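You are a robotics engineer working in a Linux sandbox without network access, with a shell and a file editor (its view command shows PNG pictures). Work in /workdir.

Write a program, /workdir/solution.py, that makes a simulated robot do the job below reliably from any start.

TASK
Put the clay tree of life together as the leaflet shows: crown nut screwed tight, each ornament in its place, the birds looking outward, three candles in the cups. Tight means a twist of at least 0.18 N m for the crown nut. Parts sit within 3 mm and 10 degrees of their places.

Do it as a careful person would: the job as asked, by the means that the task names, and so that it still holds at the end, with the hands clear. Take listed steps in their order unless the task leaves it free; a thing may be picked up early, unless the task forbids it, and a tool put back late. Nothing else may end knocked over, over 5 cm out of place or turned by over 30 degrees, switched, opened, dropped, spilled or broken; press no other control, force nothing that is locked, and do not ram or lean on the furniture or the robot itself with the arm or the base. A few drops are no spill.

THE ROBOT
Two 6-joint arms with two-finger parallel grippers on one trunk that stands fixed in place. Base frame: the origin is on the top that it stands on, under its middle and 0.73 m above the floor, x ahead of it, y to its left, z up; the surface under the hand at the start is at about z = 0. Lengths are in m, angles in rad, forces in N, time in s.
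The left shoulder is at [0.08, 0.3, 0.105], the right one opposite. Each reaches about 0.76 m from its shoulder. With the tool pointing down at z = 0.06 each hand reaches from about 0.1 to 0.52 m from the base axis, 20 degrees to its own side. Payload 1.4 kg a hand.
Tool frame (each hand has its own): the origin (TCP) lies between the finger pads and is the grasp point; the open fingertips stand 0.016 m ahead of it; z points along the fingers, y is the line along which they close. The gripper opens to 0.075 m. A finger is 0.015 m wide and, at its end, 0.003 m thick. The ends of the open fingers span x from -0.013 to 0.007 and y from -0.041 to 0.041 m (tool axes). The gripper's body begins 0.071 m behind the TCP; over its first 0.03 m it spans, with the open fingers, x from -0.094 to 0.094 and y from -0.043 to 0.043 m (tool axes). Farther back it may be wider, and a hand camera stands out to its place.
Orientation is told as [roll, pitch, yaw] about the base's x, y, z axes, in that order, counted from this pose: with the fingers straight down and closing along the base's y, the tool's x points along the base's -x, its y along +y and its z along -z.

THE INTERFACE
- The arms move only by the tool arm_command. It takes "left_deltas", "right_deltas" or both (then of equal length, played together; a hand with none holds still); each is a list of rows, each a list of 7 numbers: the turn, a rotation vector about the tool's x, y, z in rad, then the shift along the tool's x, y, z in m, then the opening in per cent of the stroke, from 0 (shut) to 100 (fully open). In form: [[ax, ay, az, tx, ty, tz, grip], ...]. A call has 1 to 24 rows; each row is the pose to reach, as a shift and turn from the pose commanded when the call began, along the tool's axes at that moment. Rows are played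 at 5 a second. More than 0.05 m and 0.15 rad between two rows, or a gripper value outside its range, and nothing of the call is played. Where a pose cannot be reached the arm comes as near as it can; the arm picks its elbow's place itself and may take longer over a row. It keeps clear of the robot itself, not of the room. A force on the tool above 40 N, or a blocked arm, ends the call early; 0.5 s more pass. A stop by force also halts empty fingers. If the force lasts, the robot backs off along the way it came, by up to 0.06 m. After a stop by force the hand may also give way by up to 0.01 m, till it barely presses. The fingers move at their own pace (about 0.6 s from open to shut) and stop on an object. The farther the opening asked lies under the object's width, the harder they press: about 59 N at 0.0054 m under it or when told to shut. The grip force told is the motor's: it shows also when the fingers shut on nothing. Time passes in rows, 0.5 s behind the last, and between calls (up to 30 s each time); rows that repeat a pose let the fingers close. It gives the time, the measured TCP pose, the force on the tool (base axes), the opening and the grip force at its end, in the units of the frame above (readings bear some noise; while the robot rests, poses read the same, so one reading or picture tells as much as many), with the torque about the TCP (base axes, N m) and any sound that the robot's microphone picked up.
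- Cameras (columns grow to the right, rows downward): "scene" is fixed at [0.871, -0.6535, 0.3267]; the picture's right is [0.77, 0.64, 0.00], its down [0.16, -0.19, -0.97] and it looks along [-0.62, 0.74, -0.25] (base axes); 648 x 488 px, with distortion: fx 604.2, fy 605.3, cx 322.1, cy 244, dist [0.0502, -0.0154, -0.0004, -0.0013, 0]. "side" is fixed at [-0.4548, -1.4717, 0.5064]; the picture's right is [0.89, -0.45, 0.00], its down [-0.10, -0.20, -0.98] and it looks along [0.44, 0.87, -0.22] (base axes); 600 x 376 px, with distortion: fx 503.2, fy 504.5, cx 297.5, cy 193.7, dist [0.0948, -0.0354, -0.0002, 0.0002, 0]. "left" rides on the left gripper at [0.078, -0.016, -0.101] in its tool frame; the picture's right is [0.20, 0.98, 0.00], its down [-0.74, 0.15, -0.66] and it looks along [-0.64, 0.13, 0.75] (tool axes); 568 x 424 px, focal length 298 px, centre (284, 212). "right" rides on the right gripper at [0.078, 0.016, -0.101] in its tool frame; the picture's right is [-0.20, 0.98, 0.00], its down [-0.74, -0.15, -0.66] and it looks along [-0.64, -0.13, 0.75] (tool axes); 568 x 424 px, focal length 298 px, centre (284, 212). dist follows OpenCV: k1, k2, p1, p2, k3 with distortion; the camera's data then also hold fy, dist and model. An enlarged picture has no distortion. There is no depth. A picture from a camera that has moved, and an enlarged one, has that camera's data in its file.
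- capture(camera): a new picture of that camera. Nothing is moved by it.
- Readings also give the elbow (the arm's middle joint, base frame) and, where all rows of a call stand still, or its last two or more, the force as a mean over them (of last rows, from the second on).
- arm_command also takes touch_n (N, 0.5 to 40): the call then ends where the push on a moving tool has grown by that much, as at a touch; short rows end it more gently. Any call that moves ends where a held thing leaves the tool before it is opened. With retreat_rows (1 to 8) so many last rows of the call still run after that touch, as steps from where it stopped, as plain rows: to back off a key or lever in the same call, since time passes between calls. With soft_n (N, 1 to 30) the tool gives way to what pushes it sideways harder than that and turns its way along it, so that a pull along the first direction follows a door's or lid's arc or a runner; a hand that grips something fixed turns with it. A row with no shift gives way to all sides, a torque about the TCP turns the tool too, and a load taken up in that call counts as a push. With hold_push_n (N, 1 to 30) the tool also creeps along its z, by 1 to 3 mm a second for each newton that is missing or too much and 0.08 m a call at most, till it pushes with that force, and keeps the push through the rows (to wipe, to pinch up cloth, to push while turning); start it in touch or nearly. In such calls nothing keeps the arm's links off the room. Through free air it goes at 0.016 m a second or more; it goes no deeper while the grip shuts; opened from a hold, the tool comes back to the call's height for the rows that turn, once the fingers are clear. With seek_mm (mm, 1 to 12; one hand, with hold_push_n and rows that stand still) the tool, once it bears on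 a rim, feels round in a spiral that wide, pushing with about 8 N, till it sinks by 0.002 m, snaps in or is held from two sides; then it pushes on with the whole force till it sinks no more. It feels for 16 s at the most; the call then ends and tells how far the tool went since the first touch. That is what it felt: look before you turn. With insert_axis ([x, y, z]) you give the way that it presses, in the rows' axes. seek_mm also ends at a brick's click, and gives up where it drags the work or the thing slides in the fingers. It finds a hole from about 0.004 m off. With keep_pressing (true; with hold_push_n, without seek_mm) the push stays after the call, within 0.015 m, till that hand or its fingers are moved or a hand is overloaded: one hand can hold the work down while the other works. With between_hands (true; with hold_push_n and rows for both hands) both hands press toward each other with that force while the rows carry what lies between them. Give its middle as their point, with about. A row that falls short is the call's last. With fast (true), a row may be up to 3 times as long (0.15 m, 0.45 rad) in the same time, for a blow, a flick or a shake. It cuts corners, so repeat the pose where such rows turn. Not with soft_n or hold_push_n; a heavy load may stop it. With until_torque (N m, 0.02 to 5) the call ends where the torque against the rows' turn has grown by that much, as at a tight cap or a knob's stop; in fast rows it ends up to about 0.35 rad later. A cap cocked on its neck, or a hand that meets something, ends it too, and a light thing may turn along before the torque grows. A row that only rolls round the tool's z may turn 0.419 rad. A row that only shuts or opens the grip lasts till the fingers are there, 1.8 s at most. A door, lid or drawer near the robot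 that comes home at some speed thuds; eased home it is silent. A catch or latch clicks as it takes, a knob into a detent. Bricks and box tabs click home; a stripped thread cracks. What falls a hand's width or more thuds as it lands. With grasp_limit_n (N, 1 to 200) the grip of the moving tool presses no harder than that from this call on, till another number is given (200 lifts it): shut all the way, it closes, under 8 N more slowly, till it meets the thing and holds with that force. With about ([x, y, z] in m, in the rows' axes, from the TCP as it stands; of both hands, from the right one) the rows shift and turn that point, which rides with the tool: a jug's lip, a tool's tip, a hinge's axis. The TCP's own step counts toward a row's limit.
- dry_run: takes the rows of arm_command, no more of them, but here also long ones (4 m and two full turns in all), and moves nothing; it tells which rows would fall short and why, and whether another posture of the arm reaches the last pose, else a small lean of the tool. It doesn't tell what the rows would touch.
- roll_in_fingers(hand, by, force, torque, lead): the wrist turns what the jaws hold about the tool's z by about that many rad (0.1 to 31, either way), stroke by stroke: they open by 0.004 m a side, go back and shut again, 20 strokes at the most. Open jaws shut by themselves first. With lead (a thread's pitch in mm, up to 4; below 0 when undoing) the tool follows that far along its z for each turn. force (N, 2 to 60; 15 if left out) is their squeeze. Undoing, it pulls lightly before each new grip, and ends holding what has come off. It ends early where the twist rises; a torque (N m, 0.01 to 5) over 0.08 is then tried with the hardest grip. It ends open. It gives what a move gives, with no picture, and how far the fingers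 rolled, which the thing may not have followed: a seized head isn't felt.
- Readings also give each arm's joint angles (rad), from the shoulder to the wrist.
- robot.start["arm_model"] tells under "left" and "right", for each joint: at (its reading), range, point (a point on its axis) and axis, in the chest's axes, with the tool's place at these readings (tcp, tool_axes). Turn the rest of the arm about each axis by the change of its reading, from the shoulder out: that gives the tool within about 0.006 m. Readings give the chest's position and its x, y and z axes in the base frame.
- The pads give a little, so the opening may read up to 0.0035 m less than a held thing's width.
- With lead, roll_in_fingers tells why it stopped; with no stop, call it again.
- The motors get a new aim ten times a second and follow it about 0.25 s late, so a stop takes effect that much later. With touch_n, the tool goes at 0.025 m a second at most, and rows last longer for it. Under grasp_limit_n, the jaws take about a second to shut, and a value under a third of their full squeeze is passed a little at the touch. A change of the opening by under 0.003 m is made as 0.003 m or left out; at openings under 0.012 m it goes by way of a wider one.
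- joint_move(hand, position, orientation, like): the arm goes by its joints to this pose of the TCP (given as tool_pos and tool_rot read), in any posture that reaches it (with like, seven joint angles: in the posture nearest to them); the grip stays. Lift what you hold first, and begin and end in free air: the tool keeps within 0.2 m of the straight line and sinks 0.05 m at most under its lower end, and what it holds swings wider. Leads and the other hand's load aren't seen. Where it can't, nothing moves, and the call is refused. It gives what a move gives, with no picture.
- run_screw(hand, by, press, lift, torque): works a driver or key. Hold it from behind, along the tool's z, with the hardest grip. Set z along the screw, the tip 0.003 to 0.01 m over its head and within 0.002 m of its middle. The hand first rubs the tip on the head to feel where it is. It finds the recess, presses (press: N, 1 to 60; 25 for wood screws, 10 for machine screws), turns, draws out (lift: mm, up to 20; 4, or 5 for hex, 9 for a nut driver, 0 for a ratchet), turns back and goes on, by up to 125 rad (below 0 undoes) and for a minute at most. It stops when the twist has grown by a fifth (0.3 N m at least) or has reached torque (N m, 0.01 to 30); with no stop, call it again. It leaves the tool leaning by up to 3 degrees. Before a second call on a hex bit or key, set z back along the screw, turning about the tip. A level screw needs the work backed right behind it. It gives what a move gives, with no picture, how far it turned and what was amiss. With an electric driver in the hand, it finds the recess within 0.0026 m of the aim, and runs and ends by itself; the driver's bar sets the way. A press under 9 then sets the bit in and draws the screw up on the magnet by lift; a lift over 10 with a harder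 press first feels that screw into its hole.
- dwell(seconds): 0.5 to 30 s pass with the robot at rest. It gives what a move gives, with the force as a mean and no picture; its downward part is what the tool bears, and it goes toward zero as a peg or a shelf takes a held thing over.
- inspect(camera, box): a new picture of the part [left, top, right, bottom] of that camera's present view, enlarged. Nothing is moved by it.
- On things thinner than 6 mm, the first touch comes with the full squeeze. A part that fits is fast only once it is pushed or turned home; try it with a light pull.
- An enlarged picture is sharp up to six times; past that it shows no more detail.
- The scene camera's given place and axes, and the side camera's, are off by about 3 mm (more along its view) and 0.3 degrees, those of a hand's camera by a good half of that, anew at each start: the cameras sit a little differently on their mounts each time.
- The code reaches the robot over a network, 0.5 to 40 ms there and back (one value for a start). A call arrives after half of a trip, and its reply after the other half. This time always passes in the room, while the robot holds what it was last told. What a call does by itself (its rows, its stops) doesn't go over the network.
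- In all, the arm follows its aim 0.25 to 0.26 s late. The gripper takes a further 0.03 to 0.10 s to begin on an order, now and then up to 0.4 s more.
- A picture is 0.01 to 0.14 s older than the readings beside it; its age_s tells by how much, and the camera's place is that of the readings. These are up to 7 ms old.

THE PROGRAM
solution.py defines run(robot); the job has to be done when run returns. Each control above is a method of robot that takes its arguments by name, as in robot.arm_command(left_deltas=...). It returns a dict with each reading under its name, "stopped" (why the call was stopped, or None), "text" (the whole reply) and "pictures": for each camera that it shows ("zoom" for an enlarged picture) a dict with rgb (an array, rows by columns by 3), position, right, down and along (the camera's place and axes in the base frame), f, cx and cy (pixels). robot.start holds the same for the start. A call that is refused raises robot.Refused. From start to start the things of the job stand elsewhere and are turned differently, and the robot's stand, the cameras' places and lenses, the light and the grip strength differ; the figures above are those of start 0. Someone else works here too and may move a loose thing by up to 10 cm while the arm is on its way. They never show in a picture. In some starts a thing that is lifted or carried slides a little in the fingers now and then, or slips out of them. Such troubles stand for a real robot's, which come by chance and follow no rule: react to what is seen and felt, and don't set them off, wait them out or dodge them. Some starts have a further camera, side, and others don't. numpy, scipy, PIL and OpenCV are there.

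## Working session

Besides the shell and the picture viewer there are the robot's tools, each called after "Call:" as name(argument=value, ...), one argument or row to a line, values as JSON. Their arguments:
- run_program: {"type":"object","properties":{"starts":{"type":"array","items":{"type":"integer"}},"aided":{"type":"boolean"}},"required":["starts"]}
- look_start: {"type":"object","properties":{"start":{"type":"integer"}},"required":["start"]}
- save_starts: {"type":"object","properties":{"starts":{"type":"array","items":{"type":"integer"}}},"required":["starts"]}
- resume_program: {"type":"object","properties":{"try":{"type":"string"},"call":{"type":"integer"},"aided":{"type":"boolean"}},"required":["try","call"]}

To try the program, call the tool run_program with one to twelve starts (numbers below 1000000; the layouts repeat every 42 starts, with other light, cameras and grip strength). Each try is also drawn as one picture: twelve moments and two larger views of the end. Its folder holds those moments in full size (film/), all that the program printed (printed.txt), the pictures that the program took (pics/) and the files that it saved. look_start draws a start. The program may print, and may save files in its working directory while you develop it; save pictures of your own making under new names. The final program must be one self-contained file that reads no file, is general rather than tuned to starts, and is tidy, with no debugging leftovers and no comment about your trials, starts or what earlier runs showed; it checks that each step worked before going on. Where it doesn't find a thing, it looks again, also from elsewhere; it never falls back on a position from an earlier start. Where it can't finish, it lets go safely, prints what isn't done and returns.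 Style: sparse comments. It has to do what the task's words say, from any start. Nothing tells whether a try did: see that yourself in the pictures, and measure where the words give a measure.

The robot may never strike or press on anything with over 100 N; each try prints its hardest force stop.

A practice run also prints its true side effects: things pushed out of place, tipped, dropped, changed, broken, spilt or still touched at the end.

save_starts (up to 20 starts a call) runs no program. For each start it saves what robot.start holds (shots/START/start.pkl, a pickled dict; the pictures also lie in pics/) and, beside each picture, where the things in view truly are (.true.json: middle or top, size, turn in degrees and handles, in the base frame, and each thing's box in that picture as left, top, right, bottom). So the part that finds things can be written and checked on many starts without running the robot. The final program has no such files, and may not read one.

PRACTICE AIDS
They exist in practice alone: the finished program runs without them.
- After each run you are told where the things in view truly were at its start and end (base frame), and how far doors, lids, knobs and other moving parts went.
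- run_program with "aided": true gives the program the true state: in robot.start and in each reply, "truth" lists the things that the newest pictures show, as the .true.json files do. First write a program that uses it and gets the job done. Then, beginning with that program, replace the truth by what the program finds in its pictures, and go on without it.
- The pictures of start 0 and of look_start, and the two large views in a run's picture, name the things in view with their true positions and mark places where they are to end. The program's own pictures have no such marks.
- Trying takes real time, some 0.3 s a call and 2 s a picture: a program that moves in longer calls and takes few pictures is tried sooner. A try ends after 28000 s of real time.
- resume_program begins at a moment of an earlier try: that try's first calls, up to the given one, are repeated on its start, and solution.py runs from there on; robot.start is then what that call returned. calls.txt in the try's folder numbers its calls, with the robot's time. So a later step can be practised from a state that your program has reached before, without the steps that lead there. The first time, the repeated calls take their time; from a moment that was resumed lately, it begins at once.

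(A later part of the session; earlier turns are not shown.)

```bash
cd /workdir; for s in 76 44 55; do echo == $s; grep -n "^[A-Z]\|carry\|!!\|searched\|  stand" runs/029_start$s/log.txt | cut -c1-210 | head -90; done
```

```text
== 76
1:BEGIN foot [call 2 t 0 real 5]
101:   searched: missing [] unsure [] [call 130 t 189 real 193]
105:STAND_FOOT foot [call 130 t 189 real 197]
106:  stand [171.6 -23.5  -0. ] -46 -> [252.  12.  -0.] -90
107:FILL foot [call 130 t 189 real 197]
108:  carry foot [171.6 -23.5  74.5] tilt 0 left cost 0.62 w 5.6 in part 20 on table 20 -> foot [252.  12.  -0.] [call 130 t 189 real 197]
119:STAND_FOOT foot [call 148 t 213 real 221]
135:FILL front left pomegranate [call 167 t 263 real 264]
136:  carry pomegranate [ 121.5 -182.9   22. ] tilt 0 right cost 1.07 w 28.0 in part 10 on table 10 -> front left pomegranate [210.1  51.4  21.6] [call 167 t 263 real 265]
144:  !! TROUBLE NoWay no free way for the arm ['insert', 'post', '<genexpr>', 'visit', 'travel'] [call 180 t 283 real 289]
145:  !! TROUBLE NoWay no free way for the arm ['insert', 'post', '<genexpr>', 'visit', 'travel'] [call 180 t 283 real 294]
146:  !! TROUBLE NoWay no free way for the arm ['insert', 'post', '<genexpr>', 'visit', 'travel'] [call 180 t 283 real 297]
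190:FILL front right pomegranate [call 216 t 323 real 354]
191:  carry pomegranate [348.7  81.9  22. ] tilt 0 left cost 0.99 w 28.0 in part 10 on table 10 -> front right pomegranate [210.4 -20.6  21.6] [call 216 t 323 real 354]
219:FILL back left cactus [call 249 t 366 real 406]
220:  carry cactus [237.5 381.3  27.1] tilt 0 left cost 1.03 w 24.5 in part 0 on table 0 -> back left cactus [292.1  51.6  21.6] [call 249 t 366 real 406]
248:FILL back right cactus [call 278 t 409 real 463]
249:  carry cactus [357.3 -17.5  27.1] tilt 0 left cost 1.08 w 24.5 in part 10 on table 10 -> back right cactus [292.4 -20.4  21.6] [call 278 t 409 real 464]
277:FILL long bough [call 310 t 447 real 520]
278:  carry long bough [371.5 300.5  31.4] tilt 0 right cost 1.79 w 7.0 in part 50 on table 50 -> long bough [251.3  15.5  50.5] [call 310 t 447 real 520]
286:   !! STOP 326 stopped in row 4 (right hand): the held thing left the tool; the commanded pose is now the measured one
287:  !! TROUBLE Trouble the long bough left the fingers ['carry', 'insert', 'bring', 'travel', 'follow_up'] [call 327 t 471 real 546]
288:RECOVER long bough [call 327 t 471 real 546]
299:   searched: missing [] unsure [] [call 343 t 494 real 571]
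300:FILL long bough [call 343 t 494 real 571]
301:  carry long bough [358.8 285.   31.4] tilt 0 right cost 2.03 w 7.0 in part 50 on table 50 -> long bough [251.3  15.5  50.5] [call 343 t 494 real 572]
342:FILL pink flower [call 386 t 544 real 649]
343:  carry pink flower [506.7 270.   17.7] tilt 0 left cost 1.24 w 29.500000000000004 in part 20 on table 20 -> pink flower [250.9 105.4  69. ] [call 386 t 544 real 649]
371:FILL orange flower [call 417 t 581 real 697]
372:  carry orange flower [314.2 270.9  17.7] tilt 0 left cost 0.88 w 29.500000000000004 in part 20 on table 20 -> orange flower [249.9 -75.6  69. ] [call 417 t 581 real 697]
380:  !! TROUBLE NoWay no free way for the arm ['insert', 'post', '<genexpr>', 'visit', 'travel'] [call 430 t 600 real 721]
381:  !! TROUBLE NoWay no free way for the arm ['insert', 'post', '<genexpr>', 'visit', 'travel'] [call 430 t 600 real 728]
382:  !! TROUBLE NoWay no free way for the arm ['insert', 'post', '<genexpr>', 'visit', 'travel'] [call 430 t 600 real 733]
419:FILL bead [call 455 t 633 real 781]
420:  carry bead [323.1 -96.6  18. ] tilt 0 left cost 2.1 w 34.0 in part 40 on table 40 -> bead [250.9  17.2  76.3] [call 455 t 633 real 781]
422:  !! TROUBLE Trouble the bead is not where it was ['carry', 'take', '__enter__', 'hand_at', 'locate'] [call 457 t 637 real 785]
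423:RECOVER bead [call 457 t 637 real 785]
431:   searched: missing [] unsure [] [call 473 t 661 real 812]
432:FILL bead [call 473 t 661 real 812]
433:  !! TROUBLE NoWay the bead cannot be reached ['_run_code', '<module>', 'run', 'work', 'fill'] [call 473 t 661 real 813]
434:RECOVER bead [call 473 t 661 real 813]
442:   searched: missing [] unsure [] [call 490 t 686 real 839]
443:FILL bead [call 490 t 686 real 839]
444:  !! TROUBLE NoWay the bead cannot be reached ['_run_code', '<module>', 'run', 'work', 'fill'] [call 490 t 686 real 840]
445:RECOVER bead [call 490 t 686 real 840]
452:   searched: missing [] unsure [] [call 503 t 705 real 859]
453:FILL bead [call 503 t 705 real 859]
454:  !! TROUBLE NoWay the bead cannot be reached ['_run_code', '<module>', 'run', 'work', 'fill'] [call 503 t 705 real 860]
455:RECOVER bead [call 503 t 705 real 860]
462:   searched: missing [] unsure [] [call 516 t 725 real 883]
463:FILL bead [call 516 t 725 real 883]
464:  !! TROUBLE NoWay the bead cannot be reached ['_run_code', '<module>', 'run', 'work', 'fill'] [call 516 t 725 real 884]
465:RECOVER bead [call 516 t 725 real 884]
472:   searched: missing [] unsure [] [call 531 t 751 real 910]
473:FILL bead [call 531 t 751 real 910]
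474:  !! TROUBLE NoWay the bead cannot be reached ['_run_code', '<module>', 'run', 'work', 'fill'] [call 531 t 751 real 911]
475:RECOVER bead [call 531 t 751 real 911]
483:   searched: missing [] unsure [] [call 546 t 776 real 938]
484:FILL bead [call 546 t 776 real 938]
485:  !! TROUBLE NoWay the bead cannot be reached ['_run_code', '<module>', 'run', 'work', 'fill'] [call 546 t 776 real 939]
486:RECOVER bead [call 546 t 776 real 939]
494:   searched: missing [] unsure [] [call 567 t 805 real 973]
495:FILL bead [call 567 t 805 real 973]
496:  !! TROUBLE NoWay the bead cannot be reached ['_run_code', '<module>', 'run', 'work', 'fill'] [call 567 t 805 real 974]
497:RECOVER bead [call 567 t 805 real 974]
505:   searched: missing [] unsure [] [call 582 t 828 real 1001]
506:FILL bead [call 582 t 828 real 1001]
507:  !! TROUBLE NoWay the bead cannot be reached ['_run_code', '<module>', 'run', 'work', 'fill'] [call 582 t 828 real 1002]
508:RECOVER bead [call 582 t 828 real 1002]
515:   searched: missing [] unsure [] [call 595 t 850 real 1025]
516:FILL bead [call 595 t 850 real 1025]
517:  !! TROUBLE NoWay the bead cannot be reached ['_run_code', '<module>', 'run', 'work', 'fill'] [call 595 t 850 real 1026]
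518:RECOVER bead [call 595 t 850 real 1026]
526:   searched: missing [] unsure [] [call 610 t 875 real 1053]
527:FILL bead [call 610 t 875 real 1053]
528:  !! TROUBLE NoWay the bead cannot be reached ['_run_code', '<module>', 'run', 'work', 'fill'] [call 610 t 875 real 1054]
529:RECOVER bead [call 610 t 875 real 1054]
537:   searched: missing [] unsure [] [call 625 t 896 real 1078]
538:FILL bead [call 625 t 896 real 1078]
539:  !! TROUBLE NoWay the bead cannot be reached ['_run_code', '<module>', 'run', 'work', 'fill'] [call 625 t 896 real 1079]
540:RECOVER bead [call 625 t 896 real 1079]
548:   searched: missing [] unsure [] [call 640 t 919 real 1103]
549:FILL bead [call 640 t 919 real 1103]
550:  !! TROUBLE NoWay the bead cannot be reached ['_run_code', '<module>', 'run', 'work', 'fill'] [call 640 t 919 real 1104]
== 44
1:BEGIN foot [call 2 t 0 real 5]
82:   searched: missing [] unsure [] [call 119 t 179 real 177]
86:STAND_FOOT foot [call 119 t 179 real 181]
87:  stand [273.2  74.1  -0. ] -78 -> [312.  12.  -0.] -90
88:FILL foot [call 119 t 179 real 181]
89:  carry foot [273.2  74.1  74.5] tilt 0 left cost 0.66 w 5.6 in part 20 on table 20 -> foot [312.  12.  -0.] [call 119 t 179 real 182]
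100:STAND_FOOT foot [call 138 t 208 real 208]
116:FILL front left pomegranate [call 158 t 257 real 246]
117:  carry pomegranate [181.9  -7.5  22. ] tilt 0 right cost 0.94 w 28.0 in part 10 on table 10 -> front left pomegranate [268.7  52.8  21.6] [call 158 t 257 real 247]
150:FILL front right pomegranate [call 190 t 296 real 300]
151:  carry pomegranate [379.  576.5  22. ] tilt 0 left cost 1.89 w 28.0 in part 10 on table 10 -> front right pomegranate [268.7 -19.2  21.6] [call 190 t 296 real 300]
187:FILL back left cactus [call 226 t 348 real 366]
188:  carry cactus [122.8 400.2  27.1] tilt 0 left cost 1.39 w 24.5 in part 0 on table 0 -> back left cactus [350.7  52.8  21.6] [call 226 t 348 real 367]
216:FILL back right cactus [call 259 t 390 real 419]
217:  carry cactus [189.9 214.1  12.6] tilt 91 right cost 8.06 w 36.00000000000001 in part 70 on table 30 -> free spot [143.8  50.7  13.3] [call 259 t 390 real 433]
221:  !! TROUBLE Trouble the fingers did not close as they should ['fill', 'carry', 'take', 'pinch', 'pinch'] [call 271 t 422 real 460]
223:RECOVER back right cactus [call 273 t 424 real 462]
228:FILL back right cactus [call 283 t 439 real 478]
229:  carry cactus [204.4 219.2  12.5] tilt 91 right cost 7.96 w 50.0 in part 97 on table 31 -> free spot [ 198.2 -299.7   13.3] [call 283 t 439 real 494]
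231:  !! TROUBLE Trouble the cactus is not where it was ['carry', 'take', '__enter__', 'hand_at', 'locate'] [call 286 t 464 real 513]
232:RECOVER back right cactus [call 286 t 464 real 513]
240:   searched: missing [] unsure [] [call 302 t 490 real 540]
241:FILL back right cactus [call 302 t 490 real 540]
242:  carry cactus [188.  209.9  12.7] tilt 91 right cost 5.54 w 24.5 in part 50 on table 41 -> back right cactus [350.7 -19.2  21.6] [call 302 t 490 real 545]
244:  !! TROUBLE Trouble the cactus is not where it was ['carry', 'take', '__enter__', 'hand_at', 'locate'] [call 305 t 503 real 554]
245:RECOVER back right cactus [call 305 t 503 real 554]
252:   searched: missing [] unsure [] [call 319 t 525 real 574]
253:FILL back right cactus [call 319 t 525 real 574]
254:  carry cactus [189.3 209.9  12.6] tilt 91 right cost 8.37 w 26.000000000000004 in part 61 on table 30 -> free spot [ 232. -298.   15.] [call 319 t 525 real 587]
268:   searched: missing [] unsure [] [call 344 t 573 real 633]
269:FILL back right cactus [call 344 t 573 real 633]
270:  carry cactus [ 231.9 -261.3   12.8] tilt 91 right cost 3.98 w 24.5 in part 60 on table 31 -> back right cactus [350.7 -19.2  21.6] [call 344 t 573 real 634]
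317:FILL long bough [call 387 t 619 real 706]
318:  carry long bough [430.  382.1  31.4] tilt 0 left cost 2.12 w 7.0 in part 30 on table 30 -> long bough [313.1  17.7  50.5] [call 387 t 619 real 707]
347:FILL pink flower [call 421 t 664 real 773]
348:  carry pink flower [174.  444.   17.7] tilt 0 left cost 1.05 w 29.500000000000004 in part 10 on table 10 -> pink flower [309.4 109.6  69. ] [call 421 t 664 real 773]
376:FILL orange flower [call 449 t 702 real 826]
377:  carry orange flower [228.2 499.9  17.7] tilt 0 left cost 1.19 w 29.500000000000004 in part 20 on table 20 -> orange flower [317.9 -71.4  69. ] [call 449 t 702 real 826]
409:FILL bead [call 483 t 743 real 881]
410:  carry bead [192.9 -96.7  18. ] tilt 0 left cost 1.06 w 34.0 in part 20 on table 20 -> bead [313.5  20.2  76.3] [call 483 t 743 real 881]
443:FILL short bough [call 516 t 779 real 931]
444:  carry short bough [479.5  84.9  20.8] tilt 0 left cost 1.66 w 33.2 in part 20 on table 20 -> short bough [314.4  19.8 112.2] [call 516 t 779 real 931]
473:FILL crown nut [call 548 t 815 real 1000]
474:  carry crown nut [141.7 177.9  17. ] tilt 0 right cost 0.83 w 30.0 in part 30 on table 30 -> crown nut [314.1  18.5 144. ] [call 548 t 815 real 1000]
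502:SCREW crown nut [call 578 t 850 real 1052]
751:FILL teal bird [call 775 t 1172 real 1784]
752:  carry teal bird [175.9 307.4   7.2] tilt 90 left cost 3.6 w 8.6 in part 76 on table 20 -> teal bird [318.4  74.7 138.7] [call 775 t 1172 real 1784]
791:STRAIGHTEN teal bird [call 811 t 1211 real 1839]
801:STRAIGHTEN teal bird [call 828 t 1234 real 1870]
811:FILL yellow bird [call 844 t 1259 real 1908]
812:  carry yellow bird [235.3 187.8   7.2] tilt 90 left cost 3.11 w 8.6 in part 69 on table 30 -> yellow bird [300.3 -24.7 138.7] [call 844 t 1259 real 1908]
848:STRAIGHTEN yellow bird [call 881 t 1297 real 1967]
858:STRAIGHTEN yellow bird [call 895 t 1321 real 2009]
868:FILL top candle [call 908 t 1341 real 2035]
869:  carry candle [ 115.5 -128.3   34. ] tilt 0 left cost 0.85 w 18.000000000000004 in part 30 on table 30 -> top candle [308.8  27.  156.2] [call 908 t 1341 real 2036]
901:FILL left candle [call 942 t 1380 real 2084]
902:  carry candle [442.9 -49.6  34. ] tilt 0 left cost 0.98 w 18.000000000000004 in part 30 on table 30 -> left candle [334.2 158.8  88.5] [call 942 t 1380 real 2085]
930:FILL right candle [call 971 t 1414 real 2135]
931:  carry candle [ 417.3 -218.8   34. ] tilt 0 right cost 0.87 w 18.000000000000004 in part 30 on table 30 -> right candle [ 286.8 -105.8   88.5] [call 971 t 1414 real 2135]
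959:REVIEW foot [call 1003 t 1447 real 2181]
== 55
1:BEGIN foot [call 2 t 0 real 5]
79:   searched: missing [] unsure [] [call 105 t 158 real 153]
83:STAND_FOOT foot [call 105 t 158 real 157]
84:  stand [ 329.2 -341.7   -0. ] -103 -> [288. 168.  -0.] -90
85:FILL foot [call 105 t 158 real 157]
86:  carry foot [ 329.2 -341.7   74.5] tilt 0 right cost 1.8 w 9.000000000000002 in part 60 on table 60 -> foot [288. 168.  -0.] [call 105 t 158 real 158]
97:STAND_FOOT foot [call 128 t 196 real 191]
113:FILL front left pomegranate [call 149 t 249 real 231]
114:  carry pomegranate [154.  -75.9  22. ] tilt 0 left cost 1.29 w 28.0 in part 0 on table 0 -> front left pomegranate [247.9 204.5  21.6] [call 149 t 249 real 231]
146:FILL front right pomegranate [call 178 t 281 real 274]
147:  carry pomegranate [112.3 -22.6  22. ] tilt 0 left cost 1.26 w 28.0 in part 0 on table 0 -> front right pomegranate [248.  132.5  21.6] [call 178 t 281 real 275]
175:FILL back left cactus [call 206 t 319 real 320]
176:  carry cactus [100.8 106.7  27.1] tilt 0 left cost 0.9 w 24.5 in part 0 on table 0 -> back left cactus [329.9 204.6  21.6] [call 206 t 319 real 320]
204:FILL back right cactus [call 235 t 357 real 370]
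205:  carry cactus [ 73.2 -94.6  27.1] tilt 0 left cost 1.14 w 24.5 in part 0 on table 0 -> back right cactus [330.  132.6  21.6] [call 235 t 357 real 370]
233:FILL long bough [call 263 t 392 real 416]
234:  carry long bough [449.5  22.9  31.4] tilt 0 right cost 2.27 w 7.0 in part 40 on table 40 -> long bough [289.  168.6  50.5] [call 263 t 392 real 417]
263:FILL pink flower [call 294 t 427 real 477]
264:  carry pink flower [180.9  40.2  17.7] tilt 0 left cost 0.99 w 29.500000000000004 in part 20 on table 20 -> pink flower [288.9 258.6  69. ] [call 294 t 427 real 478]
292:FILL orange flower [call 322 t 463 real 533]
293:  carry orange flower [ 130.8 -140.2   17.7] tilt 0 left cost 0.81 w 29.500000000000004 in part 20 on table 20 -> orange flower [292.1  77.6  69. ] [call 322 t 463 real 533]
321:FILL bead [call 350 t 497 real 580]
322:  carry bead [  78.4 -570.2   18. ] tilt 0 right cost 1.74 w 34.0 in part 40 on table 40 -> bead [289.  169.4  76.3] [call 350 t 497 real 580]
325:   !! STOP 358 stopped in row 2 (right hand): the force on the tool passed its limit at 53 N (the readings are from after the stop) (hand on the robot's body); the commanded pose is now the measured one
326:  !! TROUBLE Trouble the arm was stopped ['carry', 'take', '__enter__', 'hand_at', 'follow_up'] [call 358 t 512 real 591]
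327:RECOVER bead [call 360 t 515 real 592]
332:FILL bead [call 369 t 529 real 608]
333:  carry bead [  79.9 -570.4   18. ] tilt 0 right cost 1.92 w 34.0 in part 40 on table 40 -> bead [289.  169.4  76.3] [call 369 t 529 real 608]
358:FILL short bough [call 395 t 566 real 650]
359:  carry short bough [ 478.5 -466.7   20.8] tilt 0 right cost 4.67 w 33.2 in part 20 on table 20 -> free spot [170.3  55.4   0. ] [call 395 t 566 real 651]
370:FILL short bough [call 416 t 597 real 693]
371:  carry short bough [172.9  54.8  20.8] tilt 0 right cost 1.58 w 33.2 in part 40 on table 40 -> short bough [289.  169.4 112.2] [call 416 t 597 real 693]
412:FILL crown nut [call 454 t 635 real 760]
413:  carry crown nut [ 476.2 -229.8   17. ] tilt 0 right cost 1.59 w 30.0 in part 50 on table 50 -> crown nut [289.  169.4 144. ] [call 454 t 635 real 760]
446:SCREW crown nut [call 483 t 665 real 812]
866:FILL teal bird [call 773 t 1109 real 2033]
867:  carry teal bird [370.9  16.4   7.2] tilt 90 right cost 7.38 w 28.0 in part 93 on table 15 -> free spot [ 187.5 -291.2    7.2] [call 773 t 1109 real 2036]
877:   !! STOP 790 stopped in row 4 (right hand): the force on the tool changed by as much as was asked; the commanded pose now lies on the row's line, as far along as the tool got
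881:   searched: missing [] unsure [] [call 799 t 1144 real 2070]
882:FILL teal bird [call 799 t 1144 real 2070]
883:  carry teal bird [ 209.7 -298.8    7.2] tilt 90 right cost 3.06 w 8.6 in part 83 on table 10 -> teal bird [333.3 226.4 138.7] [call 799 t 1144 real 2070]
934:STRAIGHTEN teal bird [call 846 t 1185 real 2135]
944:STRAIGHTEN teal bird [call 861 t 1207 real 2172]
954:STRAIGHTEN teal bird [call 876 t 1227 real 2199]
964:FILL yellow bird [call 889 t 1245 real 2225]
965:  carry yellow bird [375.6 -65.5   7.2] tilt 90 right cost 7.29 w 14.0 in part 90 on table 0 -> free spot [ 152.3 -224.7    7.2] [call 889 t 1245 real 2226]
975:   !! STOP 903 stopped in row 4 (right hand): the force on the tool changed by as much as was asked; the commanded pose now lies on the row's line, as far along as the tool got
979:   searched: missing [] unsure [] [call 912 t 1282 real 2258]
980:FILL yellow bird [call 912 t 1282 real 2258]
981:  carry yellow bird [ 158.3 -246.7    7.2] tilt 90 right cost 3.12 w 8.6 in part 83 on table 10 -> yellow bird [228.1 224.4 138.7] [call 912 t 1282 real 2258]
1017:  !! TROUBLE Trouble the yellow bird is not seen on its seat ['fill', 'carry', 'insert', 'verify'] [call 943 t 1318 real 2314]
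1018:RECOVER yellow bird [call 943 t 1318 real 2314]
1048:   searched: missing [] unsure [] [call 981 t 1393 real 2379]
1049:FILL yellow bird [call 981 t 1393 real 2379]
1050:  carry yellow bird [  8.4 127.8   7.2] tilt 90 left cost 7.66 w 28.0 in part 90 on table 0 -> free spot [ 185.1 -106.3    7.2] [call 981 t 1393 real 2382]
1070:   searched: missing [] unsure [] [call 1012 t 1458 real 2439]
1071:FILL yellow bird [call 1012 t 1458 real 2439]
1072:  carry yellow bird [170.8 -85.    7.2] tilt 90 right cost 3.03 w 8.6 in part 83 on table 10 -> yellow bird [227.6 226.3 138.7] [call 1012 t 1458 real 2440]
1108:STRAIGHTEN yellow bird [call 1043 t 1497 real 2502]
1118:FILL top candle [call 1056 t 1517 real 2530]
1119:  carry candle [ 419.7 -205.5   34. ] tilt 0 right cost 1.53 w 18.000000000000004 in part 60 on table 60 -> top candle [278.8 226.7 156.2] [call 1056 t 1517 real 2530]
1146:FILL left candle [call 1082 t 1546 real 2580]
1147:  carry candle [ 406.5 -492.4   34. ] tilt 0 right cost 2.87 w 18.000000000000004 in part 60 on table 60 -> left candle [415.1 238.5  88.5] [call 1082 t 1546 real 2580]
1179:FILL right candle [call 1115 t 1582 real 2645]
1180:  carry candle [ 196.2 -621.2   34. ] tilt 0 right cost 1.56 w 18.000000000000004 in part 40 on table 40 -> right candle [148.7 211.7  88.5] [call 1115 t 1582 real 2645]
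1204:REVIEW foot [call 1141 t 1619 real 2698]
```

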